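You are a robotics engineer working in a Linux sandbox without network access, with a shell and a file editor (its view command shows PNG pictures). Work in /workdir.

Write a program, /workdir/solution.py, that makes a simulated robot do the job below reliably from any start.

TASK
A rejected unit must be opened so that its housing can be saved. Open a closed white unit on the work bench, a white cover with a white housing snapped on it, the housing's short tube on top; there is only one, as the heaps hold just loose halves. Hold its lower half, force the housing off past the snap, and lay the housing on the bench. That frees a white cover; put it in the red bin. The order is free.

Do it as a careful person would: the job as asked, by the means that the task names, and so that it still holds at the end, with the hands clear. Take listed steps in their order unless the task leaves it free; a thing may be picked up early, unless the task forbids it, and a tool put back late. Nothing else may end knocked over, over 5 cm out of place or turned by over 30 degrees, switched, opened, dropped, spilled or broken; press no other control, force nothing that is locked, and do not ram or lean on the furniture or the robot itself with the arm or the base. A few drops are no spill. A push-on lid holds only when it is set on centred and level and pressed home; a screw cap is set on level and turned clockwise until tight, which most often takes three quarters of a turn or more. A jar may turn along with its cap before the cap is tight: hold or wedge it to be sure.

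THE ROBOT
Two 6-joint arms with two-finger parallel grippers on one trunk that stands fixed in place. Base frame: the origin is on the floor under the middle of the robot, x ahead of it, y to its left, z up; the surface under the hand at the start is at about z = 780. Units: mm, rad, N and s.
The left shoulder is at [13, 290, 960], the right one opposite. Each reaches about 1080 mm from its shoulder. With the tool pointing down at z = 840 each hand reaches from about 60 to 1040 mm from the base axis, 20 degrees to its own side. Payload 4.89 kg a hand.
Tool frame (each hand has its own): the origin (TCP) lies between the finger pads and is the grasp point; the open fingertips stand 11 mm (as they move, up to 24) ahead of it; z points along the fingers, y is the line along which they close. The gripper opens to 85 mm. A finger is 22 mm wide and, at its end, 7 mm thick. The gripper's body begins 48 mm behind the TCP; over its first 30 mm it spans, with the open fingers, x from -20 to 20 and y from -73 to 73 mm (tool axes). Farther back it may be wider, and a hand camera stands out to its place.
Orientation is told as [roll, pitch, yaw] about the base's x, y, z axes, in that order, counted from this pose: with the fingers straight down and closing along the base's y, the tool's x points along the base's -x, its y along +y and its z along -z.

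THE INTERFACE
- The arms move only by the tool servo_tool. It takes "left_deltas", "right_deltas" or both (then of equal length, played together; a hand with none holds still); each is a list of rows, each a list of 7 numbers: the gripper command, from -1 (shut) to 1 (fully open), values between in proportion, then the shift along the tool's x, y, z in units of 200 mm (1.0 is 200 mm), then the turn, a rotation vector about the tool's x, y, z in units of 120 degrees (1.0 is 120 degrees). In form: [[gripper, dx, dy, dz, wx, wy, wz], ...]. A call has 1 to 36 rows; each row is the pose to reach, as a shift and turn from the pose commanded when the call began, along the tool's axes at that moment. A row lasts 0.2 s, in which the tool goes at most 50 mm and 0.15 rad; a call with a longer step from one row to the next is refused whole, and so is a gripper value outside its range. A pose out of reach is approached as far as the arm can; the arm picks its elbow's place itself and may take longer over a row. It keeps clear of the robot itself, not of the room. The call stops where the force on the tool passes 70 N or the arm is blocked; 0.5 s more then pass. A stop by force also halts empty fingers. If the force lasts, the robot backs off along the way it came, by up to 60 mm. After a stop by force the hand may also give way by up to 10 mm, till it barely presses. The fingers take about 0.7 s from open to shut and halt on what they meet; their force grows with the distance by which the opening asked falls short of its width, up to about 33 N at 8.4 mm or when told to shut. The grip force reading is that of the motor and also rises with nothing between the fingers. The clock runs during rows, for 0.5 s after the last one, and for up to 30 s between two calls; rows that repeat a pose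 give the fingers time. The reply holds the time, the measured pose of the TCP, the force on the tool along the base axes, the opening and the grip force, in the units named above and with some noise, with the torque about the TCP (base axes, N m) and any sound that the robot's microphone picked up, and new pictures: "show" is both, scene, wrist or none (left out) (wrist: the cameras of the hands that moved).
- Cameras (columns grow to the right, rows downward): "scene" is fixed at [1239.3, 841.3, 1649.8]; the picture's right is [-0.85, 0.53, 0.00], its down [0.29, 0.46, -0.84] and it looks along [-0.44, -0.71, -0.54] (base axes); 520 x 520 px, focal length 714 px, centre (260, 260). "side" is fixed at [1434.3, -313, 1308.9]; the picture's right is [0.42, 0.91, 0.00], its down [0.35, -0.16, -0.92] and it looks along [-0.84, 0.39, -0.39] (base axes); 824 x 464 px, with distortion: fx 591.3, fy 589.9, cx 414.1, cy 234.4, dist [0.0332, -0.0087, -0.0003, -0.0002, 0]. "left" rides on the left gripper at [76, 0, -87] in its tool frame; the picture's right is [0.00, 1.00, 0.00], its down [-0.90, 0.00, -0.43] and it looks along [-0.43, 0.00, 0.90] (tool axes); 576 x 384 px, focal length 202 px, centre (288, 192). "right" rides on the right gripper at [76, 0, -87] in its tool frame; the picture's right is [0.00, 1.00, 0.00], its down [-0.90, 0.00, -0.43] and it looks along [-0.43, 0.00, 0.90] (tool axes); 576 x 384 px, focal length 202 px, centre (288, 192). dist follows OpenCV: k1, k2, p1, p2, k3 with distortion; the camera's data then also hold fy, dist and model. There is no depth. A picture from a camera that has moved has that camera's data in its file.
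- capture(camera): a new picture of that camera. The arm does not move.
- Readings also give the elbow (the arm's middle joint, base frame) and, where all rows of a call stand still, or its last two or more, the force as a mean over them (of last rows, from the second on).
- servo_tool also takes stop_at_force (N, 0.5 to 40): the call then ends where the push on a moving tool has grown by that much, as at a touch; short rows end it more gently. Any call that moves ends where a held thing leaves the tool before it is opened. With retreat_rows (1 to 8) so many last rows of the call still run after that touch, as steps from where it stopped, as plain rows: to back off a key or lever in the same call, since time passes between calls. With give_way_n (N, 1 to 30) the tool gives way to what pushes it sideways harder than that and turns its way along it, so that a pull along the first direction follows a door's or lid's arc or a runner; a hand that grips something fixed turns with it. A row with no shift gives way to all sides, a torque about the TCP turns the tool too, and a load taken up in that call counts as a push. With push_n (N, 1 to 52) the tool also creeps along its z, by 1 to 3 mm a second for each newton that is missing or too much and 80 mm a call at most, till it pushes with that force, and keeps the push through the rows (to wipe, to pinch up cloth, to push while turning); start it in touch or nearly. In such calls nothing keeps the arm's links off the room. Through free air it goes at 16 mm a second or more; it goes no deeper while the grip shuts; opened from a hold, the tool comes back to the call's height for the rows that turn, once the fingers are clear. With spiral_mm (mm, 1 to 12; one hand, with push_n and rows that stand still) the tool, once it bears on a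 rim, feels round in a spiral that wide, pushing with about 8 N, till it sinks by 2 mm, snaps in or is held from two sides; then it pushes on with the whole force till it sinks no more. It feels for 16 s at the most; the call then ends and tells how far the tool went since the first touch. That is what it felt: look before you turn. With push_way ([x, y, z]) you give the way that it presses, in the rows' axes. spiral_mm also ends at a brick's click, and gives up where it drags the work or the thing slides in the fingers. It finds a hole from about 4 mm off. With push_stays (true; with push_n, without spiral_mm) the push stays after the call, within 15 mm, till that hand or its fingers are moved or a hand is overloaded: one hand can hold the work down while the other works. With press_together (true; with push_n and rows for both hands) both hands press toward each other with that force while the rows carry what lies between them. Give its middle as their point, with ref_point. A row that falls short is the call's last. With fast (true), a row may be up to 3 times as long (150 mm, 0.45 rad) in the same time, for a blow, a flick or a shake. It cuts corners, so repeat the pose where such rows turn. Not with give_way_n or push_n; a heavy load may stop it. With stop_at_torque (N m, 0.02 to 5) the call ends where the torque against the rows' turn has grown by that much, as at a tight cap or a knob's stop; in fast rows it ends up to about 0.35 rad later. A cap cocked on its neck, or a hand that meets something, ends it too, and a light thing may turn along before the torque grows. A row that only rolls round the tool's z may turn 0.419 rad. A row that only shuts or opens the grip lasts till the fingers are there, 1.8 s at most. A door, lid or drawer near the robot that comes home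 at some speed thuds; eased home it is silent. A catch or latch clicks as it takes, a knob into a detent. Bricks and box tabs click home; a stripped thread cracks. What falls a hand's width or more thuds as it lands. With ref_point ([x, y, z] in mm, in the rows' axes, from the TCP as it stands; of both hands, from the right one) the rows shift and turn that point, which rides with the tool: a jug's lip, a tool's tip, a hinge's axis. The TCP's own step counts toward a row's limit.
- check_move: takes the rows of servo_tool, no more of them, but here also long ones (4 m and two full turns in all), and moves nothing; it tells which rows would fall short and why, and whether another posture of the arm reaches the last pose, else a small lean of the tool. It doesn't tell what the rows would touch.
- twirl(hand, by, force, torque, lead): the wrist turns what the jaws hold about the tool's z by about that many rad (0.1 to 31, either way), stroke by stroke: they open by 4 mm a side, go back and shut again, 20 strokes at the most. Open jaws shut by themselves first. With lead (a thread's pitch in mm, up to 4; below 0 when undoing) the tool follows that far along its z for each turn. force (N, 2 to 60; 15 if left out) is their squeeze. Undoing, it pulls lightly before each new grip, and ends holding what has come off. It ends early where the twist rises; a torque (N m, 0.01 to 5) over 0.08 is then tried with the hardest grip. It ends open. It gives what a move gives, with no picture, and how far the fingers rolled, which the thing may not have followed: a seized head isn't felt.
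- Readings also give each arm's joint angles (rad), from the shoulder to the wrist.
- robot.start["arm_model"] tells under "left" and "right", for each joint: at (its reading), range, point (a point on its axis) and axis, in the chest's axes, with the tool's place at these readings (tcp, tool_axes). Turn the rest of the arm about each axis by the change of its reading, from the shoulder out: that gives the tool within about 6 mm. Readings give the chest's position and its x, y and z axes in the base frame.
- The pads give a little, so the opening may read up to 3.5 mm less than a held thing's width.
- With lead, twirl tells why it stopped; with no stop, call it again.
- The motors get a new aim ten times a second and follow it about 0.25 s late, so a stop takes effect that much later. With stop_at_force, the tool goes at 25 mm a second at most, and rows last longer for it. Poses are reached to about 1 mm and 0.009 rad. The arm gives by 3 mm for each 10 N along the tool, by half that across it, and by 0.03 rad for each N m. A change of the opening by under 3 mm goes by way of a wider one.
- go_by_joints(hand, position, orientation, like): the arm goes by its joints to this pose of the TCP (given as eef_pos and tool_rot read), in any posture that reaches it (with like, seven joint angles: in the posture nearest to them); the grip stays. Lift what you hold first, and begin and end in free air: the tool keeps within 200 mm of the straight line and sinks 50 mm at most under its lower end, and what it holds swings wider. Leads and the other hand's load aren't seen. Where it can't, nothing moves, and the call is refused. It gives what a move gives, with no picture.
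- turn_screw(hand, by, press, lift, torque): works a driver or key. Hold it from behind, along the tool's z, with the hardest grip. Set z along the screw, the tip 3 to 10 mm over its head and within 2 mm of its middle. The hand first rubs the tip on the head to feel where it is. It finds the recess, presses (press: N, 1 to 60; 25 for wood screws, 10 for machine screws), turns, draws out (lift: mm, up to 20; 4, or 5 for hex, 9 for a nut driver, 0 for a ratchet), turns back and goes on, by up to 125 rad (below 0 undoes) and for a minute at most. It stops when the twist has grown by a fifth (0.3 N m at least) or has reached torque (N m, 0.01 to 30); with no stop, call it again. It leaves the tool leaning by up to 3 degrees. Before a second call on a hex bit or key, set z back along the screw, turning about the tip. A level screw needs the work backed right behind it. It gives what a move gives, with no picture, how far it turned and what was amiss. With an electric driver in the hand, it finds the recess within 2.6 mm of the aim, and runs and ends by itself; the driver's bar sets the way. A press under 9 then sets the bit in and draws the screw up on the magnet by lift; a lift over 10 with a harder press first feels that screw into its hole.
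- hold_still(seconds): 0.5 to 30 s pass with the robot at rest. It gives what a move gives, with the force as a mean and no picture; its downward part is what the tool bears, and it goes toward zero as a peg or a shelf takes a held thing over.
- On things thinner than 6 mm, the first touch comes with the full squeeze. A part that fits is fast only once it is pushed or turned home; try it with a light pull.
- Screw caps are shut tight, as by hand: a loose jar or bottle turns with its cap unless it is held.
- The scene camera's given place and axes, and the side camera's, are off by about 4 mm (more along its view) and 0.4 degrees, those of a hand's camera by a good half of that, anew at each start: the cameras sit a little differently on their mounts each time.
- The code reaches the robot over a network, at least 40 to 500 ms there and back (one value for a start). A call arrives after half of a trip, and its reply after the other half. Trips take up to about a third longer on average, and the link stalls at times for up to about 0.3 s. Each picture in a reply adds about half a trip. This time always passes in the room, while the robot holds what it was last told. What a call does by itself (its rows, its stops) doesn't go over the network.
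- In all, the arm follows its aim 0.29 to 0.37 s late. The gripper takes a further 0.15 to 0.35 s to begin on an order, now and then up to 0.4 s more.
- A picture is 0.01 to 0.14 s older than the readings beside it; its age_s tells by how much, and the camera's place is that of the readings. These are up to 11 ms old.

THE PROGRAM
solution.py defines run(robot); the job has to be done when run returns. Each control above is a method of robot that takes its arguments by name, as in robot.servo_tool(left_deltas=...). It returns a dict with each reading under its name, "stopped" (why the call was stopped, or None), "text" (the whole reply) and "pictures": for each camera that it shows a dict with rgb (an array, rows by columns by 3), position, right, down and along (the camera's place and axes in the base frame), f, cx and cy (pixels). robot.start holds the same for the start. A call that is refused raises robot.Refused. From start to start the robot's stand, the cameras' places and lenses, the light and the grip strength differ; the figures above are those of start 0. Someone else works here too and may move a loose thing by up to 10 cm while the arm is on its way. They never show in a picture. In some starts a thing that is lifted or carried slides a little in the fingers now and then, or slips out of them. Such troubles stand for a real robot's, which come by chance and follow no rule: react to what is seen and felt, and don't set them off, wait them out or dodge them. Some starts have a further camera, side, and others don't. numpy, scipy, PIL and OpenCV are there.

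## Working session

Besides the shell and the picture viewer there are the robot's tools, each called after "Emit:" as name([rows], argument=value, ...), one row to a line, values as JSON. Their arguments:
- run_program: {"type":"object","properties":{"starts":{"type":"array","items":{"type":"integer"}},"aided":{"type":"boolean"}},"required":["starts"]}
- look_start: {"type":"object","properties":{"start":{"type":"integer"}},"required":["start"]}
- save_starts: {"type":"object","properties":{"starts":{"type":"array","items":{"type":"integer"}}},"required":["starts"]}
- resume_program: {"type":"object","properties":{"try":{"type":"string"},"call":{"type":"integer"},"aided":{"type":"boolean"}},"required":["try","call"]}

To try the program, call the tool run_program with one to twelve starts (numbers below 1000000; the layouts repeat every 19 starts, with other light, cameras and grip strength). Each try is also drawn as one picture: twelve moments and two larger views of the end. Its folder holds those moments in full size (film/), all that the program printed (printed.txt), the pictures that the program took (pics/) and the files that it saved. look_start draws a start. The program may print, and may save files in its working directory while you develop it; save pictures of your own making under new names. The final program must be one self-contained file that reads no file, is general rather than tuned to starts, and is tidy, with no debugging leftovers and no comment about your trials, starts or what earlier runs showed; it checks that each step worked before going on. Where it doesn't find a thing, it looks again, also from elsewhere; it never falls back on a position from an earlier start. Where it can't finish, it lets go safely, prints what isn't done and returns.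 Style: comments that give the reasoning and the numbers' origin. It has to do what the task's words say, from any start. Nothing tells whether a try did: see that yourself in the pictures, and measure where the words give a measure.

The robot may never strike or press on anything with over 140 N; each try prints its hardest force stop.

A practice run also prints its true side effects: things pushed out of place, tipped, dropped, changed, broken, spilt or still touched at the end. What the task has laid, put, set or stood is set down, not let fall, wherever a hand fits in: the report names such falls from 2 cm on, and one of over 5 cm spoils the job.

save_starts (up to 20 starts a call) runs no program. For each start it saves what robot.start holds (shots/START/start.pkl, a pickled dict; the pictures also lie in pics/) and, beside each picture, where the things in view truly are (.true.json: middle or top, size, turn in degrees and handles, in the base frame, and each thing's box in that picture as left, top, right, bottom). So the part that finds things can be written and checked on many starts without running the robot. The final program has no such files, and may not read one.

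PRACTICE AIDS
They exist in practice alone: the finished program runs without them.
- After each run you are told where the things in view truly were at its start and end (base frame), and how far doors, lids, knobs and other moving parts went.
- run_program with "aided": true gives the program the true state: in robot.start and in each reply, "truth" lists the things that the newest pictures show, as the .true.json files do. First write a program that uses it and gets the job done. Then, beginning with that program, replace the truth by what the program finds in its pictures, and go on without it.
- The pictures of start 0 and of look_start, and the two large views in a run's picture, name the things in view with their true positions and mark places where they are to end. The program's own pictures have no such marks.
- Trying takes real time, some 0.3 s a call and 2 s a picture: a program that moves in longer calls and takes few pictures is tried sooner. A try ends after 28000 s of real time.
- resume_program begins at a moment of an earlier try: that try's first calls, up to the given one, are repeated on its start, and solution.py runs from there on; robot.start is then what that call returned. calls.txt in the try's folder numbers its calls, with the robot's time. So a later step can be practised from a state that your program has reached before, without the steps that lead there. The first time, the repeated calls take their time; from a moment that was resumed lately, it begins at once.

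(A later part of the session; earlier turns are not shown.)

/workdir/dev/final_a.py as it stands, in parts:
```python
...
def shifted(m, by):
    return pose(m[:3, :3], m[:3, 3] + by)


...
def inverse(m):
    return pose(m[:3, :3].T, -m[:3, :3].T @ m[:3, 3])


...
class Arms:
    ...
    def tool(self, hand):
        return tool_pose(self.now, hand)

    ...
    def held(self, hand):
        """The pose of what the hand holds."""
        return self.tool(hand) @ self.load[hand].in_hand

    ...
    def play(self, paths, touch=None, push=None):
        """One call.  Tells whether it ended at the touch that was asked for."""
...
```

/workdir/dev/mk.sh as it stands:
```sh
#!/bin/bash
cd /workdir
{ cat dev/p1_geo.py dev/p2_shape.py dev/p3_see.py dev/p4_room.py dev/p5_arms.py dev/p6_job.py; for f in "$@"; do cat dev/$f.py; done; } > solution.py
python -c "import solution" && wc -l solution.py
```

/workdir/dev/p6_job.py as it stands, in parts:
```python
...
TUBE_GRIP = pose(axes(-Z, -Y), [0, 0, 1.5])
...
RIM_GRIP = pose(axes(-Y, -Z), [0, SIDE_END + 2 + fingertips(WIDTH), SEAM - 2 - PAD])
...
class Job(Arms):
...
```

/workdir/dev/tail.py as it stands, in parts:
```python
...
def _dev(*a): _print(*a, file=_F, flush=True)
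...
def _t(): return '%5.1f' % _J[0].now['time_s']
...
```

```bash
cd /workdir; for s in 109 50; do echo "== $s"; grep -E ' F |miss|>>|lost' runs/035_start$s/dev.txt | cut -c1-170 | head -120; done
```

```text
== 109
 58.2 miss 1.7 tcp [ -0.4   9.3 -47.4]
 59.9 straight F [-1.2  0.9  0.1] M [2.7 3.6 1.9] rel [ 0.6 -1.9 -0.7] [ 0.9  0.5 -0.4] 64.0 25.5 38.8 None
 61.5 straight F [-0.8  0.3  4.1] M [ 2.8  5.4 -0.3] rel [ 0.4 -1.8 -0.3] [ 0.9  0.5 -0.4] 64.0 25.5 38.4 None
 63.1 straight F [-0.9 -1.1  8.1] M [5.7 8.3 0.1] rel [ 0.4 -1.8 -0.2] [ 1.   0.5 -0.4] 64.0 25.5 38.7 None
 64.8 straight F [-1.1 -0.7  8.5] M [ 6.5  7.1 -3. ] rel [ 0.4 -1.8 -0.2] [ 1.   0.5 -0.4] 64.0 25.5 38.5 None
 66.4 straight F [ 0.1 -0.9  9.5] M [ 5.8 11.8 -4.8] rel [ 0.4 -1.6 -0.4] [ 1.   0.5 -0.4] 64.0 25.5 38.6 None
 68.0 straight F [-1.2 -0.1 11.4] M [ 6.6 10.9 -2.2] rel [ 0.1 -1.7 -0.5] [ 1.1  0.6 -0.4] 64.0 25.5 39.3 None
 69.7 straight F [-0.3  0.1 11.9] M [ 5.8 13.7 -2.2] rel [ 0.2 -1.8 -0.5] [ 1.1  0.5 -0.4] 64.0 25.5 38.7 None
 71.3 straight F [ 0.3 -0.9 13. ] M [ 2.8 12.7 -5.6] rel [ 0.2 -1.8 -0.4] [ 1.1  0.6 -0.5] 64.0 25.5 37.8 None
 72.9 straight F [-0.   0.   1.7] M [ 1.6 -1.   0.7] rel [ 2.1 -0.5 10.9] [ 0.9  0.6 -0.6] 64.0 25.5 38.8 pop
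 77.4   close F [-0.4  0.5 -6.1] M [-6.5  2.1 -0.8] rel [ 0.2 -1.4 -0.4] [ 0.9  0.5 -0.5] 64.0 25.5 38.3 snap
 79.0   relax F [-0.1 -1.2 -1.9] M [ 0.6  4.1 -0.6] rel [ 0.3 -1.8 -0.2] [ 0.9  0.5 -0.5] 64.0 25.5 38.4 None
 80.7   relax F [-0.1 -1.6  2. ] M [ 0.2  1.  -1. ] rel [ 0.5 -1.8 -0.1] [ 1.   0.5 -0.5] 64.0 25.5 38.6 None
 82.3 peelY10 F [ 0.1 -1.4  2.2] M [0.  4.3 0.1] rel [ 0.5 -1.8 -0.1] [ 1.   0.5 -0.5] 64.0 25.5 38.3 None
 83.9 peelY10 F [-1.4 -1.8  7.1] M [ 7.3  1.5 -1.8] rel [ 0.4 -1.8 -0.1] [ 1.   0.6 -0.4] 64.0 25.5 38.6 None
 85.5 peelY10 F [-1.5 -0.3  9.3] M [ 4.8  4.4 -0.6] rel [ 0.3 -1.9  0.1] [ 1.   0.5 -0.6] 64.0 25.5 38.7 None
 87.2 peelY10 F [ 0.2 -1.6 10.2] M [ 7.9  5.6 -5.7] rel [ 0.3 -2.  -0. ] [ 1.1  0.6 -0.5] 64.0 25.5 38.3 None
 88.8 peelY10 F [-0.7 -0.2 10.1] M [-1.7 27.7 -5.8] rel [-0.1 -1.7 -0.2] [ 1.   0.6 -0.5] 64.0 25.5 38.5 None
 90.4 peelY10 F [-0.1 -0.4  9.3] M [-0.7 23.7 -3.8] rel [ 0.  -1.8 -0.2] [ 1.1  0.7 -0.5] 64.0 25.5 38.2 None
 92.0 peelY10 F [ 0.5 -0.5  9. ] M [-3.2 45.5 -4.5] rel [ 0.7 -1.6  0.1] [ 1.   0.9 -0.5] 64.0 25.5 38.3 None
 93.7 peelY10 F [ 0.1  0.2 10.2] M [-3.5 47.2  2.9] rel [ 0.7 -1.9  0.1] [ 0.9  1.2 -0.5] 64.0 25.5 38.4 None
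 95.3 peelY10 F [ 0.5 -0.1 10.1] M [-1.8 32.6 -1.4] rel [ 0.7 -1.9  0.1] [ 0.9  1.4 -0.4] 64.0 25.5 38.5 None
 96.9 peelY10 F [ 0.2 -0.5 10. ] M [-1.8 61.2  1.2] rel [ 0.8 -1.9  0.1] [ 0.9  1.6 -0.5] 64.0 25.5 38.0 None
 98.6 peelY10 F [ 0.  -0.3  9.9] M [-2.6 58.1 -2.2] rel [ 0.8 -1.9  0.1] [ 0.9  1.6 -0.5] 64.0 25.5 38.6 None
100.2 peelY10 F [ 1.4 -0.3 10. ] M [ 3.5 66.2 -3.3] rel [ 1.  -2.2  0. ] [ 1.1  1.9 -0.4] 64.0 25.5 38.5 None
101.9 peelY10 F [ 0.6 -0.3 10.1] M [-2.1 70.5 -3. ] rel [ 1.2 -2.1  0.1] [ 1.1  2.2 -0.5] 64.0 25.5 38.6 None
103.5 peelY10 F [-0.7  0.4 10.9] M [-2.9 68.  -2.9] rel [ 1.1 -2.   0.3] [ 1.1  2.4 -0.6] 64.0 25.5 38.5 None
105.1 peelY10 F [-0.6  0.9  8.9] M [-7.7 62.7 -3. ] rel [ 1.5 -1.9  0.7] [ 0.9  3.2 -0.5] 64.0 25.5 37.7 None
106.8 peelY10 F [ 0.6 -0.3  9.7] M [-1.1 65.5  2.5] rel [ 1.4 -1.7  0.8] [ 0.9  3.4 -0.6] 64.0 25.5 38.1 None
108.4 peelY10 F [ 1.5 -0.9  9.4] M [-4.  77.9  0. ] rel [ 1.5 -1.9  1.1] [ 1.   3.7 -0.6] 64.0 25.5 38.3 None
112.7   close F [-0.4  0.8 -2.9] M [ -3.2 -44.8   9. ] rel [ 1.3 -2.   1.5] [ 0.8  1.4 -0.6] 64.0 25.5 37.8 None
114.3   close F [ 1.9  2.1 -9.1] M [ -3.7 -39.5   6.2] rel [ 0.7 -1.4  1.3] [ 0.6  1.2 -0.5] 64.0 25.5 38.5 None
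115.9   close F [  3.1   1.6 -14.2] M [ -0.5 -36.9   5.4] rel [ 0.8 -1.7  1.1] [ 0.3  1.1 -0.4] 64.0 25.5 38.1 None
117.5   close F [  4.2   2.5 -19.7] M [  0.8 -27.6   6. ] rel [ 0.8 -1.1  0.7] [-0.1  0.6 -0.5] 64.0 25.5 38.3 None
119.2   close F [  5.1   3.2 -24.5] M [  2.3 -26.8   0.2] rel [ 0.8 -0.8  0.5] [-0.1  0.4 -0.3] 64.0 25.5 38.1 None
120.8   close F [  6.1   3.5 -26.2] M [ -4.6 -27.8  -1.1] rel [ 0.7 -0.3 -1.7] [-0.1  0.4 -0.3] 64.0 25.5 37.2 None
122.6   close F [  7.4   3.7 -31.3] M [ -1.3 -36.1  -2.4] rel [ 0.5 -0.1 -1.9] [-0.4  0.5 -0.3] 64.0 25.5 38.2 None
124.2   close F [  6.9   3.5 -37.7] M [  2.4 -45.1  -1. ] rel [ 0.6 -0.1 -2.1] [-0.6  0.6 -0.3] 64.0 25.5 38.2 None
125.9   close F [  8.4   3.3 -36. ] M [-15.9   3.9   1. ] rel [-0.6  0.4 -9.5] [ 0.1 -0.9 -0.4] 64.0 25.5 38.8 None
127.5   relax F [-1.3 -2.1 -2.3] M [15.6 25.5 13.8] rel [-0.4  0.3 -9.5] [ 0.4 -1.  -0.5] 64.0 25.5 38.6 None
129.2   relax F [-1.5 -2.1  0.1] M [13.3 18.9  3.1] rel [-0.3  0.2 -9.5] [ 0.4 -0.9 -0.4] 64.0 25.5 38.9 None
130.8 straight F [-1.6 -2.2  0.1] M [13.3 19.2  2.1] rel [-0.3  0.2 -9.5] [ 0.4 -0.9 -0.3] 64.0 25.5 38.8 None
132.5 straight F [-0.7 -1.4  3.2] M [15.  22.  -2.6] rel [-0.5 -0.  -9.3] [ 0.4 -0.9 -0.3] 64.0 25.5 38.9 None
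134.1 straight F [-1.3 -1.2  6.6] M [12.  32.5  8.2] rel [-0.5 -0.  -9.5] [ 0.6 -0.7 -0.3] 64.0 25.5 38.6 None
135.7 straight F [-3.7 -0.9 10.8] M [12.8 30.4 -0.2] rel [-0.5 -0.2 -9.4] [ 0.8 -0.8 -0.4] 64.0 25.5 39.2 None
137.3 straight F [-2.1 -1.1 11.6] M [ 9.  27.7 -1. ] rel [-0.5 -0.2 -9.4] [ 1.  -0.6 -0.3] 64.0 25.5 39.1 None
139.0 straight F [-0.7 -0.6 12.9] M [ 8.4 29.9 -3.7] rel [-0.4 -0.  -9.4] [ 1.  -0.6 -0.4] 64.0 25.5 38.8 None
140.6 straight F [-0.1  0.2 13.4] M [ 5.8 32.8 -5.1] rel [-0.4 -0.1 -9.5] [ 1.1 -0.6 -0.4] 64.0 25.5 39.1 None
142.2 straight F [ 0.2 -0.4 15. ] M [ 6.8 30.  -8.5] rel [-0.1 -0.4 -9.3] [ 1.3 -0.5 -0.3] 64.0 25.5 38.1 None
143.9 straight F [-0.5  0.4 16.4] M [ 2.9 34.6 -0.1] rel [-0.4 -0.4 -9.1] [ 1.3 -0.5 -0.4] 64.0 25.5 38.6 None
145.5 straight F [-0.9 -0.4 17.8] M [ 3.9 21.1 -6.1] rel [-0.4 -0.5 -9. ] [ 1.5 -0.3 -0.4] 64.0 25.5 38.6 None
147.1 straight F [-0.7 -0.6 18.3] M [ 4.8 22.  -5.5] rel [-0.4 -0.5 -9. ] [ 1.5 -0.3 -0.4] 64.0 25.5 38.4 None
148.8 straight F [ 0.1 -0.7 19. ] M [ 4.9 20.1 -9.5] rel [-0.3 -0.5 -9. ] [ 1.6 -0.3 -0.4] 64.0 25.5 38.6 None
150.4 straight F [-0.4 -1.4 20.4] M [  0.8  18.6 -11. ] rel [-0.1 -0.6 -9.2] [ 1.7 -0.3 -0.4] 64.0 25.5 38.5 None
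152.1 straight F [ 0.4 -0.4 20.7] M [  3.2  20.  -10.4] rel [-0.  -0.8 -9.3] [ 1.8 -0.1 -0.4] 64.0 25.5 39.1 None
153.7 straight F [ 0.4  0.  20.5] M [ 0.4 18.3 -7.9] rel [-0.  -0.8 -9.1] [ 1.8 -0.1 -0.4] 64.0 25.5 38.2 None
155.3 straight F [-0.5 -0.6 22. ] M [-0.  19.1 -3.8] rel [ 0.  -0.9 -8.9] [ 1.8 -0.  -0.4] 64.0 25.5 38.8 None
156.9 straight F [-0.5 -0.  22.9] M [ -0.6  12.1 -12.3] rel [ 0.  -0.7 -8.9] [ 1.8  0.1 -0.4] 64.0 25.5 38.5 None
158.6 straight F [-0.3 -0.6 24.5] M [ 0.5 14.8 -7.9] rel [ 0.1 -0.8 -8.8] [ 2.   0.3 -0.4] 64.0 25.5 39.3 None
160.2 straight F [-0.2  0.3 24.3] M [-0.9 10.2 -9. ] rel [-0.  -0.7 -8.7] [ 2.   0.3 -0.5] 64.0 25.5 38.8 None
161.8 straight F [ 0.  -0.2 25. ] M [ 1.8 12.7 -5.6] rel [ 0.1 -0.7 -8.7] [ 2.   0.4 -0.5] 64.0 25.5 39.1 None
163.5 straight F [-0.   0.4  5.1] M [ 3.6 -1.7 -1. ] rel [ 2.8  2.1 12.3] [ 1.  -0.3 -0.4] 64.0 25.5 38.8 pop
167.9   close F [-0.1  0.3  0.2] M [-1.7 -0.4 -1. ] rel [ 1.3 -2.4 -4.8] [ 0.9  0.5 -0.2] 64.0 25.5 38.3 None
169.6   close F [ 0.3  0.9 -3.1] M [1.1 8.4 1. ] rel [ 1.  -1.8 -5.6] [ 0.7  0.  -0.3] 64.0 25.5 38.4 None
171.2   close F [ 2.   0.7 -7.9] M [-0.1 23.6  0.6] rel [ 0.6 -2.2 -5.9] [ 0.6 -0.7 -0.3] 64.0 25.5 38.4 None
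172.9   close F [  3.4   1.6 -13.2] M [ 2.8 39.   4.8] rel [ 0.2 -1.7 -6.7] [ 0.3 -1.3 -0.3] 64.0 25.5 38.8 None
174.5   close F [  2.5   2.4 -16.9] M [-1.5 41.3  4.1] rel [ 0.3 -2.1 -6.8] [ 0.3 -1.5 -0.4] 64.0 25.5 38.9 None
176.1   close F [  4.3   2.3 -22.1] M [-2.9 52.7  4. ] rel [-0.3 -1.5 -7.3] [ 0.1 -2.1 -0.4] 64.0 25.5 38.9 None
177.8   close F [  6.1   2.6 -27.7] M [-6.7 53.9  5.2] rel [-0.2 -1.5 -7.4] [ 0.2 -2.2 -0.3] 64.0 25.5 38.0 None
179.4   close F [  7.3   2.8 -33.3] M [-7.9 56.8  7. ] rel [-0.4 -1.4 -7.8] [ 0.  -2.5 -0.4] 64.0 25.5 39.3 None
181.1   close F [  6.3   3.3 -38.2] M [-1.4 49.5 10.3] rel [-0.3 -1.4 -7.8] [-0.2 -2.5 -0.4] 64.0 25.5 38.6 None
182.7   relax F [-0.6 -0.6 -9. ] M [-1.  22.6 -2.2] rel [ 0.4 -2.1 -6.6] [ 0.7 -0.8  0.1] 64.0 25.5 38.0 None
184.3   relax F [-1.3 -0.4 -3.4] M [ 2.3 14.3 -5. ] rel [ 0.3 -2.3 -6. ] [ 0.8  0.  -0.1] 64.0 25.5 38.4 None
185.9 peelY5 F [-1.4 -0.5 -3.3] M [ 2.4 13.  -2.5] rel [ 0.3 -2.4 -6. ] [ 0.8  0.  -0.1] 64.0 25.5 38.5 None
187.6 peelY5 F [-0.5  0.4  0.2] M [-1.3  0.6  0.5] rel [ 0.1 -1.9 -3.8] [ 0.9  0.5 -0.2] 64.0 25.5 38.7 None
189.2 peelY5 F [0.2 0.1 0.1] M [-2.1  2.3 -0.7] rel [ 0.4 -2.2 -0.9] [ 0.9  0.5 -0.2] 64.0 25.5 39.0 None
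190.8 peelY5 F [-0.1  0.1  0.2] M [ 1.9  0.7 -2.8] rel [-0.4 -2.2  2.8] [ 0.9  0.5 -0.2] 64.0 25.5 38.6 None
192.5 peelY5 F [ 0.4 -0.1  0.3] M [ 0.7  1.7 -1.2] rel [-0.  -2.8  6.1] [ 0.9  0.5 -0.2] 64.0 25.5 38.5 None
194.1 peelY5 F [0.  0.  0.3] M [-0.4  1.1  0.4] rel [-0.7 -2.1  9.3] [ 0.9  0.5 -0.2] 64.0 25.5 38.5 None
195.7 peelY5 F [0.1 0.2 0.1] M [-1.3  1.2 -0.4] rel [-0.7 -2.2 12.3] [ 0.9  0.5 -0.2] 64.0 25.5 38.3 None
197.4 peelY5 F [-0.   0.2  0.1] M [ 0.1 -0.  -0.7] rel [-1.8 -2.5 16.4] [ 0.9  0.5 -0.2] 64.0 25.5 38.4 None
199.0 peelY5 F [0.2 0.  0.3] M [-1.4  2.2 -0.4] rel [-1.4 -2.7 19. ] [ 0.9  0.5 -0.2] 64.0 25.5 38.5 None
200.6 peelY5 F [-0.2 -0.1  0.3] M [ 1.2 -1.8 -1.4] rel [-1.1 -3.  23. ] [ 0.9  0.5 -0.2] 64.0 25.5 38.5 None
202.3 peelY5 F [0.  0.3 0.4] M [-1.5  0.8  1.4] rel [-1.  -2.1 25.8] [ 0.9  0.5 -0.2] 64.0 25.5 38.8 None
203.9 peelY5 F [0.  0.2 0.2] M [-1.1 -1.7 -2.5] rel [-0.7 -2.9 28.7] [ 0.9  0.5 -0.2] 64.0 25.5 38.5 None
205.5 peelY5 F [0.2 0.2 0.1] M [0.9 3.4 0.6] rel [-0.8 -3.1 32.5] [ 0.9  0.5 -0.2] 64.0 25.5 38.6 None
207.2 peelY5 F [ 0.4 -0.   0.1] M [-0.8  0.   1.6] rel [-0.7 -2.5 35.7] [ 0.9  0.5 -0.2] 64.0 25.5 38.7 None
208.8 peelY5 F [ 0.1  0.3 -0.2] M [-2.4 -0.4  1.4] rel [-0.2 -3.3 39.1] [ 0.9  0.5 -0.2] 64.0 25.5 38.3 None
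210.5 peelY5 F [0.2 0.2 0.2] M [1.8 1.  0.2] rel [-0.8 -3.3 42.6] [ 0.9  0.5 -0.2] 64.0 25.5 38.4 None
212.1 peelY5 F [ 0.1  0.1 -0. ] M [ 0.7  1.7 -1.4] rel [-0.5 -2.8 46.2] [ 0.9  0.5 -0.2] 64.0 25.5 38.4 None
213.7 peelY5 F [ 0.1  0.5 -0.1] M [-0.8 -0.   0.3] rel [-0.3 -2.3 50. ] [ 0.9  0.5 -0.2] 64.0 25.5 38.7 None
215.3 peelY5 F [0.  0.1 0.1] M [ 0.2  0.8 -1.4] rel [-1.  -3.2 53.5] [ 0.9  0.5 -0.2] 64.0 25.5 38.7 None
217.0 peelY5 F [0.1 0.2 0.2] M [-2.8  0.7 -0.4] rel [-0.6 -3.3 57.4] [ 0.9  0.5 -0.2] 64.0 25.5 38.6 None
218.6 peelY5 F [0.4 0.3 0.4] M [-2.6  0.7  0.9] rel [-1.2 -3.6 60.4] [ 0.9  0.5 -0.2] 64.0 25.5 38.5 None
220.2 peelY5 F [0.3 0.3 0.1] M [-1.7 -0.2 -0.8] rel [-1.2 -3.7 63. ] [ 0.9  0.5 -0.2] 64.0 25.5 38.7 None
221.9 peelY5 F [ 0.1  0.2 -0. ] M [-0.9 -0.4 -1.5] rel [-0.6 -3.7 66.9] [ 0.9  0.5 -0.2] 64.0 25.5 38.8 None
223.5 peelY5 F [-0.1  0.2 -0.2] M [-1.9 -0.6 -2.1] rel [-0.3 -3.1 70.4] [ 0.9  0.5 -0.2] 64.0 25.5 38.1 None
225.1 peelY5 F [0.3 0.3 0.2] M [-0.9 -0.2  0.6] rel [-0.9 -3.6 73.5] [ 0.9  0.5 -0.2] 64.0 25.5 38.8 None
232.8   close F [0.  0.2 0.3] M [-0.  -0.3  0.3] rel [ 1.1 -1.3 -4.8] [ 0.8  0.5 -1. ] 64.0 25.5 38.7 None
234.4   close F [ 0.8  0.2 -4. ] M [ 2.4 12.4  1.6] rel [ 1.6 -1.3 -5.9] [ 0.6 -0.1 -1. ] 64.0 25.5 38.5 None
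236.1   close F [ 2.1  0.2 -8.8] M [ 4.1 30.   7.6] rel [ 0.8 -0.7 -6.2] [ 0.5 -0.7 -1.1] 64.0 25.5 38.7 None
237.7   close F [  3.1   0.2 -12.5] M [-0.4 36.8  8.5] rel [ 0.3 -0.5 -6.4] [ 0.4 -1.1 -0.9] 64.0 25.5 38.3 None
239.3   close F [  3.8   0.3 -17.1] M [ 0.  47.2 10.8] rel [ 0.1 -0.5 -6.8] [ 0.2 -1.6 -0.9] 64.0 25.5 38.3 None
240.9   close F [  3.5   0.9 -21.8] M [ 0.2 57.  13.9] rel [-0.  -0.3 -6.9] [ 0.  -1.9 -0.9] 64.0 25.5 38.5 None
242.6   close F [  4.9   1.6 -26.4] M [-3.3 63.3  7.9] rel [-0.6 -0.1 -7.7] [-0.1 -2.4 -0.8] 64.0 25.5 39.0 None
244.2   close F [  4.9   2.  -32.5] M [-6.9 62.8 10.9] rel [-0.3 -0.2 -7.9] [-0.3 -2.5 -1. ] 64.0 25.5 38.4 None
245.9   close F [  5.5   2.5 -39.2] M [-6.9 55.2  9.8] rel [-0.6 -0.1 -7.6] [-0.4 -2.6 -1. ] 64.0 25.5 38.6 None
247.5   relax F [-1.1 -1.9 -8.2] M [ 0.1 20.8 -1.5] rel [-0.  -0.7 -6.4] [ 0.6 -0.6 -0.5] 64.0 25.5 38.3 None
249.1   relax F [-1.8 -1.2 -3.2] M [ 1.1 14.3 -2.1] rel [ 0.4 -0.8 -6.1] [ 0.8 -0.  -0.6] 64.0 25.5 39.2 None
250.8 peelX+ F [-2.1 -1.7 -3.3] M [ 0.4 13.3 -1.9] rel [ 0.4 -0.8 -6.1] [ 0.8  0.1 -0.5] 64.0 25.5 38.7 None
252.4 peelX+ F [-0.5 -0.2  0.2] M [-0.8 -3.3 -1.2] rel [-0.5 -1.7 -4.1] [ 0.8  0.6 -0.8] 64.0 25.5 38.9 None
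254.0 peelX+ F [-0.2  0.1 -0. ] M [1.  0.5 2.9] rel [ 0.  -1.8  0.3] [ 0.8  0.6 -0.8] 64.0 25.5 38.5 None
255.7 peelX+ F [-0.1  0.4  0.2] M [2.1 2.  0. ] rel [ 0.1 -1.1  3.7] [ 0.8  0.6 -0.8] 64.0 25.5 38.7 None
257.3 peelX+ F [0.  0.5 0.2] M [ 0.3  0.7 -0. ] rel [ 0.6 -1.3  7.9] [ 0.8  0.6 -0.8] 64.0 25.5 38.5 None
258.9 peelX+ F [0.2 0.3 0.4] M [-0.9  0.4 -0.1] rel [-0.  -1.2 12.3] [ 0.8  0.6 -0.8] 64.0 25.5 38.3 None
260.5 peelX+ F [0.3 0.3 0.4] M [-0.8  2.3  1. ] rel [ 0.2 -1.6 16.4] [ 0.8  0.6 -0.8] 64.0 25.5 38.7 None
262.2 peelX+ F [-0.   0.2  0.1] M [-1.   0.  -0.7] rel [ 0.6 -1.7 20.1] [ 0.8  0.6 -0.8] 64.0 25.5 38.6 None
263.9 peelX+ F [-0.2  0.   0.2] M [-1.5  1.  -0.6] rel [ 0.  -1.7 24. ] [ 0.8  0.6 -0.8] 64.0 25.5 38.5 None
265.5 peelX+ F [0.1 0.1 0.2] M [-1.2  0.9  0.7] rel [ 0.5 -1.7 28.3] [ 0.8  0.6 -0.8] 64.0 25.5 38.4 None
267.1 peelX+ F [0.  0.2 0. ] M [-0.6 -0.7  2.8] rel [ 0.7 -1.9 32.3] [ 0.8  0.6 -0.8] 64.0 25.5 38.8 None
== 50
 64.8 miss 4.3 tcp [ -1.1   9.2 -47.4]
 66.5 straight F [-0.9  0.8  0.2] M [ 0.9  2.3 -1.4] rel [ 2.  -2.7  1.8] [3.4 3.6 2.1] 64.3 25.6 35.3 None
 68.2 straight F [-1.5  0.7  4.8] M [ 4.   3.5 -5.8] rel [ 2.2 -2.7  1.7] [3.6 3.6 2. ] 64.3 25.6 35.6 None
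 70.0 straight F [-0.8 -1.3  8.6] M [ 2.8  7.3 -3.4] rel [ 2.  -2.8  2. ] [3.8 3.7 2. ] 64.3 25.6 35.5 None
 71.7 straight F [-0.7 -0.8  9.2] M [ 2.8 11.  -4.7] rel [ 2.1 -2.8  2. ] [3.8 3.7 2.1] 64.3 25.6 35.3 None
 73.5 straight F [-1.1  0.  10.4] M [-0.7 10.7 -4.6] rel [ 2.  -3.1  2. ] [3.8 3.6 2. ] 64.3 25.6 35.1 None
 75.2 straight F [ 0.1 -0.9 10.7] M [ 1.2 11.9 -4.1] rel [ 2.1 -3.2  2. ] [4.  3.7 2.2] 64.3 25.6 34.9 None
 77.0 straight F [ 0.5 -0.8 11.7] M [ 0.9 13.2 -3.7] rel [ 2.3 -3.4  2.2] [4.  3.7 2.2] 64.3 25.6 35.2 None
 78.8 straight F [-0.9 -0.  14.3] M [-2.5 12.3 -3.7] rel [ 2.3 -3.2  2.1] [4.  3.7 2.1] 64.3 25.6 35.4 None
 80.5 straight F [-1.3  0.2 15.1] M [-4.3 13.7 -7.6] rel [ 2.3 -3.3  2. ] [4.1 3.6 2.1] 64.3 25.6 35.7 None
 82.3 straight F [0.3 0.4 0. ] M [ 1.9 -0.4  0.1] rel [ 3.3 -1.  14.4] [3.5 3.7 2.1] 64.3 25.6 35.2 pop
 87.2   close F [ 0.   0.7 -6.7] M [-4.4  3.5 -2.2] rel [ 2.2 -2.8  1.9] [3.4 3.6 2.1] 64.3 25.6 35.4 snap
 89.0   relax F [-1.5 -0.2 -3.4] M [ 0.4  0.8 -0.5] rel [ 2.4 -2.6  1.7] [3.5 3.6 2.2] 64.3 25.6 35.4 None
 90.7   relax F [-0.1  0.7  1.9] M [ 1.3  2.  -0.6] rel [ 2.4 -2.6  1.7] [3.4 3.6 2.1] 64.3 25.6 35.1 None
 92.5 peelY10 F [0.9 1.  3.1] M [1.6 3.7 2.6] rel [ 2.4 -2.6  1.8] [3.4 3.6 2.1] 64.3 25.6 35.0 None
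 94.3 peelY10 F [-0.4 -0.1  8.1] M [ 4.2  7.2 -1.6] rel [ 2.2 -2.8  2.1] [3.7 3.7 2.1] 64.3 25.6 35.4 None
 96.0 peelY10 F [-0.1  0.3  9.6] M [2.3 9.3 0.7] rel [ 2.2 -2.8  2.1] [3.7 3.6 2. ] 64.3 25.6 35.3 None
 97.8 peelY10 F [ 0.3  0.2 10.2] M [-0.7 28.7 -4.1] rel [ 2.2 -3.1  2. ] [3.8 3.7 2. ] 64.3 25.6 35.8 None
 99.5 peelY10 F [ 0.5 -0.7  9.6] M [ 0.2 37.9 -6.9] rel [ 2.2 -3.   2.1] [3.9 3.8 2. ] 64.3 25.6 35.0 None
101.3 peelY10 F [ 0.9 -0.4 10.1] M [-2.9 42.4 -5.1] rel [ 2.3 -3.   2.2] [3.8 4.  2. ] 64.3 25.6 35.6 None
103.0 peelY10 F [-0.3 -0.3  9.6] M [ 2.  46.8  4.5] rel [ 2.4 -3.   2.2] [3.8 4.2 2. ] 64.3 25.6 35.2 None
104.7 peelY10 F [-0.6 -1.8 10.1] M [ 1.4 48.9  7.7] rel [ 2.3 -3.1  2.1] [4.  4.5 2.1] 64.3 25.6 35.3 None
106.5 peelY10 F [0.2 0.  9.6] M [-6.6 60.3  3.2] rel [ 2.1 -3.1  2.3] [4.  4.6 1.9] 64.3 25.6 35.7 None
108.3 peelY10 F [ 0.8  0.2 10.7] M [-0.9 60.2  3.3] rel [ 2.1 -3.   2.3] [3.9 4.8 2. ] 64.3 25.6 35.1 None
110.0 peelY10 F [-0.1  0.8 10.1] M [-5.8 63.2  0.7] rel [ 2.7 -2.9  2.8] [3.9 5.4 1.8] 64.3 25.6 35.9 None
111.7 peelY10 F [ 0.9 -0.4 10.3] M [-1.7 63.   6.7] rel [ 2.8 -3.1  2.8] [3.9 5.6 1.8] 64.3 25.6 35.4 None
113.5 peelY10 F [ 0.6 -0.2  9.4] M [-0.4 63.1 11. ] rel [ 3.1 -3.   3. ] [3.8 5.8 1.9] 64.3 25.6 35.4 None
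116.1 peelY10 F [3.1 0.8 5.3] M [2.4 1.  4.6] rel [ 1.9 -3.9  6.1] [3.7 9.  1.5] 55.5 25.6 32.0 None
117.8 peelY10 F [2.6 1.5 8.5] M [5.6 6.  6.8] rel [ 1.9 -3.8  6.3] [3.7 8.9 1.5] 55.5 25.6 31.9 None
119.6 peelY10 F [ 1.1  0.4 10. ] M [-0.2 20.2 18.4] rel [ 1.9 -3.9  6.4] [3.8 9.  1.5] 55.5 25.6 32.0 None
121.3 peelY10 F [ 0.9 -0.3  9.7] M [ 2.1 19.3  2.7] rel [ 1.9 -4.1  6.4] [3.9 9.1 1.5] 55.5 25.6 32.0 None
123.1 peelY10 F [ 0.8 -0.2 10.6] M [ 2.8 22.1  7.5] rel [ 2.  -4.1  6.4] [4.2 9.1 1.5] 55.5 25.6 32.2 None
124.8 peelY10 F [1.  1.4 9.7] M [-1.6 46.3  8.4] rel [ 1.7 -3.9  6.6] [4.  9.3 1.5] 55.5 25.6 31.5 None
126.6 peelY10 F [ 1.4 -0.2  9.7] M [ 3.3 47.  14. ] rel [ 1.7 -3.9  6.5] [4.  9.4 1.6] 55.5 25.6 31.6 None
128.3 peelY10 F [ 1.1 -0.  10.9] M [-0.3 53.3 12. ] rel [ 2.  -4.   6.4] [4.1 9.6 1.6] 55.5 25.6 31.8 None
130.1 peelY10 F [ 0.2  0.2 10. ] M [ 0.9 56.5 13.1] rel [ 2.1 -4.   6.4] [4.1 9.8 1.7] 55.5 25.6 31.9 None
131.8 peelY10 F [-0.5  0.9 10. ] M [-2.1 54.6 12.1] rel [ 2.2 -3.8  6.5] [ 4.  10.1  1.6] 55.5 25.6 32.2 None
133.5 peelY10 F [-0.3 -0.1  9.6] M [ 1.5 58.9 13.5] rel [ 2.5 -3.8  6.6] [ 4.1 10.4  1.6] 55.5 25.6 32.4 None
135.3 peelY10 F [ 0.7 -0.7  9.4] M [ 2.4 54.5 17. ] rel [ 2.8 -3.8  6.9] [ 3.9 10.9  1.5] 55.5 25.6 32.4 None
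140.1   close F [11.4  1.8 -8.4] M [-5.1 -4.3 27.1] rel [-2.3 -3.3  5.1] [2.9 3.4 1.6] 54.9 25.6 29.7 None
141.8   close F [ 12.9   1.6 -14.7] M [-1.2 -9.2 17.6] rel [-2.1 -3.2  4.9] [2.7 3.4 1.7] 54.9 25.6 28.9 None
143.6   close F [ 14.3   1.8 -20.6] M [ 0.3 -8.1 20.1] rel [-2.1 -3.   4.7] [2.4 3.1 1.8] 54.9 25.6 29.9 None
145.3   close F [ 16.    2.2 -25.3] M [ 5.7 -8.9  3.3] rel [-2.3 -2.4  3.7] [2.  3.  2.3] 54.2 25.6 29.8 None
147.1   close F [ 16.9   2.5 -26.7] M [  8.5 -13.1  -0.8] rel [-2.4 -2.2  0.5] [2.  3.2 2.4] 54.2 25.6 29.4 None
148.8   close F [ 17.6   3.4 -31.5] M [ 10.5 -17.8   0.9] rel [-2.5 -2.   0.2] [1.6 3.2 2.5] 54.2 25.6 29.2 None
150.6   close F [ 18.6   2.9 -36.6] M [  9.5 -29.    1.4] rel [-2.4 -1.9 -0.1] [1.5 3.3 2.5] 54.2 25.6 29.2 None
152.4   close F [ 18.9   3.6 -41.1] M [ 17.1 -35.9  -0.2] rel [-2.7 -1.5 -0.2] [1.2 3.2 2.4] 54.2 25.6 29.6 None
154.1   close F [ 19.6   3.8 -47.2] M [ 17.9 -44.8   0.7] rel [-2.6 -1.4 -0.5] [1.  3.4 2.4] 54.2 25.6 29.5 None
155.8   relax F [ 3.3  0.8 -9. ] M [ 24.3 -23.7  10.5] rel [-2.8 -2.2 -0.4] [2.1 3.3 2.7] 54.2 25.6 29.6 None
157.6   relax F [-0.5  0.3 -0.9] M [ 16.7 -18.1  11.3] rel [-2.7 -2.2 -0.3] [2.5 3.3 2.5] 54.2 25.6 29.7 None
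159.3 straight F [-0.9 -0.1 -0.8] M [ 17.  -24.7  13. ] rel [-2.7 -2.4 -0.3] [2.7 3.3 2.7] 54.2 25.6 29.0 None
161.1 straight F [-1.7 -0.1  3. ] M [  8.7 -10.    6.2] rel [-2.6 -2.8 -0.4] [2.8 3.3 2.7] 54.2 25.6 29.3 None
162.8 straight F [-2.4 -0.8  8. ] M [  9.5 -13.4  11.1] rel [-2.7 -2.6  0. ] [3.1 3.3 2.7] 54.2 25.6 29.5 None
164.6 straight F [-2.4 -0.2 12. ] M [ 7.  -7.5  9.4] rel [-2.6 -2.9 -0.2] [3.4 3.3 2.8] 54.2 25.6 29.2 None
166.4 straight F [-0.2 -1.5 12.8] M [ 9.1 -1.3  8.2] rel [-2.7 -2.8 -0.3] [3.3 3.2 2.6] 54.2 25.6 29.5 None
168.1 straight F [-1.4 -1.4 13.6] M [ 6.8 -1.7  5.9] rel [-2.7 -2.9 -0.2] [3.5 3.2 2.7] 54.2 25.6 29.4 None
170.0 straight F [-1.2  0.  13.9] M [6.1 0.2 5.8] rel [-3.1 -3.  -0.2] [3.5 3.3 2.7] 54.2 25.6 29.2 None
171.7 straight F [-1.1 -1.  15.8] M [3.1 2.2 5.8] rel [-2.4 -2.9  0.2] [3.6 3.1 2.7] 54.2 25.6 29.3 None
173.5 straight F [-0.5 -1.1 16.4] M [6.2 5.  7.4] rel [-2.5 -3.   0.3] [3.7 3.1 2.7] 54.2 25.6 29.1 None
175.2 straight F [0.  0.1 0.5] M [-0.5 -1.6  0.2] rel [-0.4 -2.  13.2] [3.1 2.8 3.1] 54.2 25.6 29.2 pop
180.1   close F [ 0.7  0.1 -3.2] M [-6.7  8.2 -4. ] rel [ 0.9 -3.2 -0.5] [3.4 3.3 2.2] 54.2 25.6 29.2 None
181.9   close F [ 0.7  0.5 -9.2] M [-4.2 -0.6  0.5] rel [ 1.1 -2.7 -0.5] [3.1 3.4 2. ] 54.2 25.6 29.1 None
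183.6   close F [  1.7   0.6 -15. ] M [-1.5 -0.8 -2.3] rel [ 1.3 -2.8 -0.6] [2.9 3.5 2.1] 54.2 25.6 29.2 None
185.4   close F [  2.4   1.2 -20.7] M [ 2.8 -5.9  3.1] rel [ 1.9 -2.2 -0.6] [2.5 3.4 2. ] 54.2 25.6 29.3 None
187.1   close F [  2.3   1.9 -25.5] M [ 1.9 -9.8  2.5] rel [ 1.6 -2.2 -0.4] [2.2 3.3 1.8] 54.2 25.6 29.1 None
188.8   close F [  2.4   2.6 -29.8] M [ 12.4 -11.1   3.9] rel [ 2.  -2.1 -0.8] [2.  3.4 2. ] 54.2 25.6 28.6 None
190.6   close F [  3.    2.8 -36.4] M [ 12.9 -16.1   4.4] rel [ 2.4 -1.7 -0.5] [1.6 3.2 2. ] 54.2 25.6 29.1 None
192.4   close F [  2.4   3.3 -41.6] M [ 18.6 -21.3   0.2] rel [ 2.9 -1.5 -1. ] [1.4 3.3 2.1] 54.2 25.6 29.0 None
194.2   close F [  2.6   3.5 -47.4] M [ 18.6 -24.4   8.4] rel [ 3.4 -1.2 -1.3] [1.1 3.4 2. ] 54.2 25.6 28.9 None
195.9   relax F [-2.8 -0.7 -9.5] M [ 30.2  -3.1 -10.5] rel [ 2.2 -2.1 -1.2] [1.9 3.4 2.5] 54.2 25.6 28.7 None
197.6   relax F [-0.9 -0.2 -2.2] M [12.2  5.  -3.5] rel [ 0.9 -3.7 -0.4] [2.9 3.4 2.3] 54.2 25.6 29.0 None
199.4 peelY5 F [-0.3 -0.2 -1.7] M [ 9.5  2.3 -2.6] rel [ 0.8 -3.9 -0.3] [2.8 3.3 2.1] 54.2 25.6 28.7 None
201.2 peelY5 F [-0.   0.2  0.1] M [-4.8 -0.2  0.3] rel [ 1.5 -4.5  3.3] [3.3 3.6 2. ] 54.2 25.6 29.4 None
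203.0 peelY5 F [-0.2 -0.1  0. ] M [ 1.6 -1.3 -0.5] rel [ 1.8 -4.5  6.6] [3.3 3.6 2. ] 54.2 25.6 29.7 None
204.7 peelY5 F [0.1 0.1 0.1] M [ 0.1  0.7 -3.2] rel [ 1.6 -4.7 10.1] [3.3 3.6 2. ] 54.2 25.6 29.1 None
206.4 peelY5 F [ 0.1  0.1 -0.1] M [-0.7  0.8  0.8] rel [ 0.7 -4.3 13. ] [3.3 3.6 2. ] 54.2 25.6 28.7 None
208.2 peelY5 F [-0.  -0.1  0.2] M [ 0.4 -0.2  2.1] rel [ 1.6 -5.3 17.3] [3.3 3.6 2. ] 54.2 25.6 29.2 None
210.0 peelY5 F [-0.1  0.2  0. ] M [-1.3 -2.1  1. ] rel [ 1.2 -5.2 20.7] [3.3 3.6 2. ] 54.2 25.6 29.6 None
211.7 peelY5 F [0.2 0.4 0.1] M [-3.4  0.5 -0.6] rel [ 1.1 -5.4 24.9] [3.3 3.6 2. ] 54.2 25.6 29.1 None
213.5 peelY5 F [ 0.1 -0.   0.1] M [ 1.7 -2.1  0.8] rel [ 0.9 -5.  27.4] [3.3 3.6 2. ] 54.2 25.6 29.4 None
215.2 peelY5 F [-0.1  0.3  0. ] M [ 0.5 -0.9  1.3] rel [ 0.8 -5.2 30.4] [3.3 3.6 2. ] 54.2 25.6 29.2 None
217.0 peelY5 F [ 0.1  0.2 -0.3] M [-0.5 -0.6  1.3] rel [-0.  -4.8 34.1] [3.3 3.6 2. ] 54.2 25.6 28.6 None
218.7 peelY5 F [0.2 0.  0.1] M [ 0.4  1.8 -0.4] rel [ 0.9 -5.  38. ] [3.3 3.6 2. ] 54.2 25.6 29.1 None
220.4 peelY5 F [0.1 0.2 0.1] M [-3.   2.1  2.4] rel [ 0.7 -5.  41.5] [3.3 3.6 2. ] 54.2 25.6 29.1 None
222.2 peelY5 F [0.1 0.3 0.1] M [ 0.8  1.3 -0.8] rel [ 1.1 -5.5 45.3] [3.3 3.6 2. ] 54.2 25.6 29.2 None
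223.9 peelY5 F [0.  0.1 0.2] M [0.6 0.1 1.3] rel [ 0.8 -5.3 47.8] [3.3 3.6 2. ] 54.2 25.6 29.2 None
225.6 peelY5 F [-0.   0.2  0.1] M [-2.4  1.  -2.3] rel [ 0.6 -5.6 51.9] [3.3 3.6 2. ] 54.2 25.6 29.3 None
227.4 peelY5 F [0.3 0.2 0.2] M [-0.6 -0.8  0.5] rel [ 0.9 -5.5 55.5] [3.3 3.6 2. ] 54.2 25.6 29.3 None
229.2 peelY5 F [0.2 0.3 0. ] M [-3.2  1.3 -1.6] rel [ 0.8 -5.6 59.7] [3.3 3.6 2. ] 54.2 25.6 29.1 None
230.9 peelY5 F [-0.1  0.3 -0. ] M [-1.5 -0.3 -0.7] rel [ 0.7 -6.  63. ] [3.3 3.6 2. ] 54.2 25.6 29.0 None
232.6 peelY5 F [0.3 0.2 0. ] M [-1.5  0.7  1. ] rel [ 0.2 -5.6 65.8] [3.3 3.6 2. ] 54.2 25.6 29.6 None
234.4 peelY5 F [0.2 0.2 0.1] M [ 0.4  0.1 -2.7] rel [ 0.2 -5.4 69.3] [3.3 3.6 2. ] 54.2 25.6 28.6 None
236.1 peelY5 F [0.1 0.1 0.2] M [-1.2  0.5  0. ] rel [ 0.1 -5.2 71.6] [3.3 3.6 2. ] 54.2 25.6 29.2 None
237.9 peelY5 F [-0.1  0.1  0.2] M [ 2.5 -2.   0.1] rel [ 0.1 -5.7 75.9] [3.3 3.6 2. ] 54.2 25.6 29.0 None
239.6 peelY5 F [0.1 0.3 0.1] M [ 0.  -0.9  1.2] rel [ 0.2 -6.1 79.2] [3.3 3.6 2. ] 54.2 25.6 29.1 None
241.4 peelY5 F [0.1 0.1 0.3] M [-0.4  2.2 -1.3] rel [ 0.9 -6.3 82.7] [3.3 3.6 2. ] 54.2 25.6 29.1 None
249.6   close F [ 0.3 -0.5 -3.5] M [22.3  5.8  2.2] rel [ 1.6 -1.8 -0. ] [2.6 3.6 1.9] 54.2 25.6 28.9 None
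251.4   close F [-0.4 -0.  -8. ] M [25.9 -2.4  0.2] rel [ 2.  -2.3 -0.9] [2.6 3.8 1.9] 54.2 25.6 28.6 None
253.1   close F [  0.7   0.8 -14.3] M [18.1 -8.  -2.1] rel [ 2.2 -2.3 -0.5] [2.6 3.8 1.9] 54.2 25.6 28.8 None
254.9   close F [  0.2   1.1 -19.5] M [ 14.7 -12.4   1.5] rel [ 2.5 -2.2 -0.9] [2.5 3.7 1.8] 54.2 25.6 29.0 None
256.6   close F [  1.7   1.3 -26.3] M [  9.2 -15.9  -3. ] rel [ 2.5 -2.1 -0.9] [2.4 3.7 1.8] 54.2 25.6 28.8 None
258.4   close F [  3.7   2.1 -31.8] M [  6.6 -13.7  -0.1] rel [ 3.1 -2.1 -1. ] [2.4 3.7 1.8] 54.2 25.6 29.0 None
260.1   close F [  2.9   2.5 -36. ] M [ 11.2 -17.1  -0.4] rel [ 3.3 -1.7 -1.1] [2.2 3.6 1.7] 54.2 25.6 29.0 None
261.9   close F [  2.5   3.2 -41.6] M [ 15.1 -20.7   8.8] rel [ 3.2 -1.3 -1.2] [1.9 3.6 1.7] 54.2 25.6 28.9 None
263.6   close F [  3.1   3.  -47.5] M [ 15.9 -24.4  12.3] rel [ 3.7 -1.4 -1.5] [1.7 3.6 1.6] 54.2 25.6 29.0 None
265.4   relax F [ -3.1  -1.3 -10.5] M [ 28.   -7.9 -11. ] rel [ 2.7 -2.1 -1. ] [2.5 3.7 2.3] 54.2 25.6 29.2 None
267.1   relax F [-0.4  0.1 -2.6] M [ 7.8  0.8 -2.9] rel [ 0.3 -3.1  0.7] [3.3 3.7 1.9] 54.2 25.6 28.9 None
268.9 peelX+ F [-0.3  0.2 -1.6] M [ 6.2 -1.2 -1.5] rel [ 0.4 -3.   0.6] [3.3 3.7 1.9] 54.2 25.6 29.6 None
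270.7 peelX+ F [-0.1  0.2  0.3] M [-1.7 -0.5 -0.9] rel [ 0.9 -3.6  4.2] [3.7 3.6 1.8] 54.2 25.6 28.7 None
272.4 peelX+ F [-0.1  0.3  0.1] M [-2.3 -0.3  1.6] rel [ 1.6 -3.   7.8] [3.7 3.6 1.8] 54.2 25.6 29.3 None
274.2 peelX+ F [-0.2  0.1  0.1] M [ 0.1 -2.1  1. ] rel [ 1.4 -3.4 12. ] [3.7 3.6 1.8] 54.2 25.6 29.0 None
275.9 peelX+ F [0.1 0.3 0.1] M [-1.6  0.2 -1.4] rel [ 2.2 -3.8 16.3] [3.7 3.6 1.8] 54.2 25.6 29.0 None
277.7 peelX+ F [0.1 0.  0.1] M [ 1.9 -1.4 -2. ] rel [ 2.2 -3.7 19.9] [3.7 3.6 1.8] 54.2 25.6 29.5 None
279.4 peelX+ F [0.3 0.1 0.1] M [ 0.8 -0.3 -1.3] rel [ 2.  -3.7 23.8] [3.7 3.6 1.8] 54.2 25.6 29.4 None
281.2 peelX+ F [-0.1  0.2 -0.1] M [-1.6  0.5 -0.6] rel [ 2.1 -3.9 27.9] [3.7 3.6 1.8] 54.2 25.6 29.0 None
282.9 peelX+ F [-0.  -0.   0.2] M [-2.5 -0.8 -1.3] rel [ 1.4 -3.5 31.3] [3.7 3.6 1.8] 54.2 25.6 29.5 None
284.7 peelX+ F [-0.1  0.2 -0.1] M [-3.  -1.3 -0.9] rel [ 1.  -3.8 35.7] [3.7 3.6 1.8] 54.2 25.6 29.2 None
286.5 peelX+ F [-0.1  0.2  0.2] M [-1.9  0.6  2.7] rel [ 1.2 -3.9 39.8] [3.7 3.6 1.8] 54.2 25.6 29.3 None
288.3 peelX+ F [0.  0.4 0.3] M [-2.8 -0.6 -1.4] rel [ 1.3 -3.7 44.3] [3.7 3.6 1.8] 54.2 25.6 29.1 None
290.0 peelX+ F [0.  0.3 0.2] M [-0.9  0.3  1.1] rel [ 0.9 -4.  48.4] [3.7 3.6 1.8] 54.2 25.6 29.1 None
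```

```bash
cd /workdir; cat > dev/exp3.py <<'EOF'


def _pull(self, n):
    at = self.held("left")
    R = at[:3, :3].T
    def log(tag):
        s = self.now
        rel = inverse(self.tool("left") @ inverse(RIM_GRIP)) @ self.tool("right") @ inverse(TUBE_GRIP)
        _dev(_t(), tag, 'F', -R @ s['right_mean force'], 'rel', rel[:3, 3], s['left_opening'], s['right_opening'], s['left_grip_force'], s.get('heard'))
    log('start')
    for k in range(2):
        self.play({"right": [shifted(self.tool("right"), 4 * n)] * 3}); log('pull')
    self.play({"right": [shifted(self.tool("right"), 16 * n)] * 3}); log('tug')
    self.fingers = lambda *a: 0
    raise SystemExit
Job.pull = _pull
EOF
dev/mk.sh tail exp3
```

```text
1369 solution.py
```

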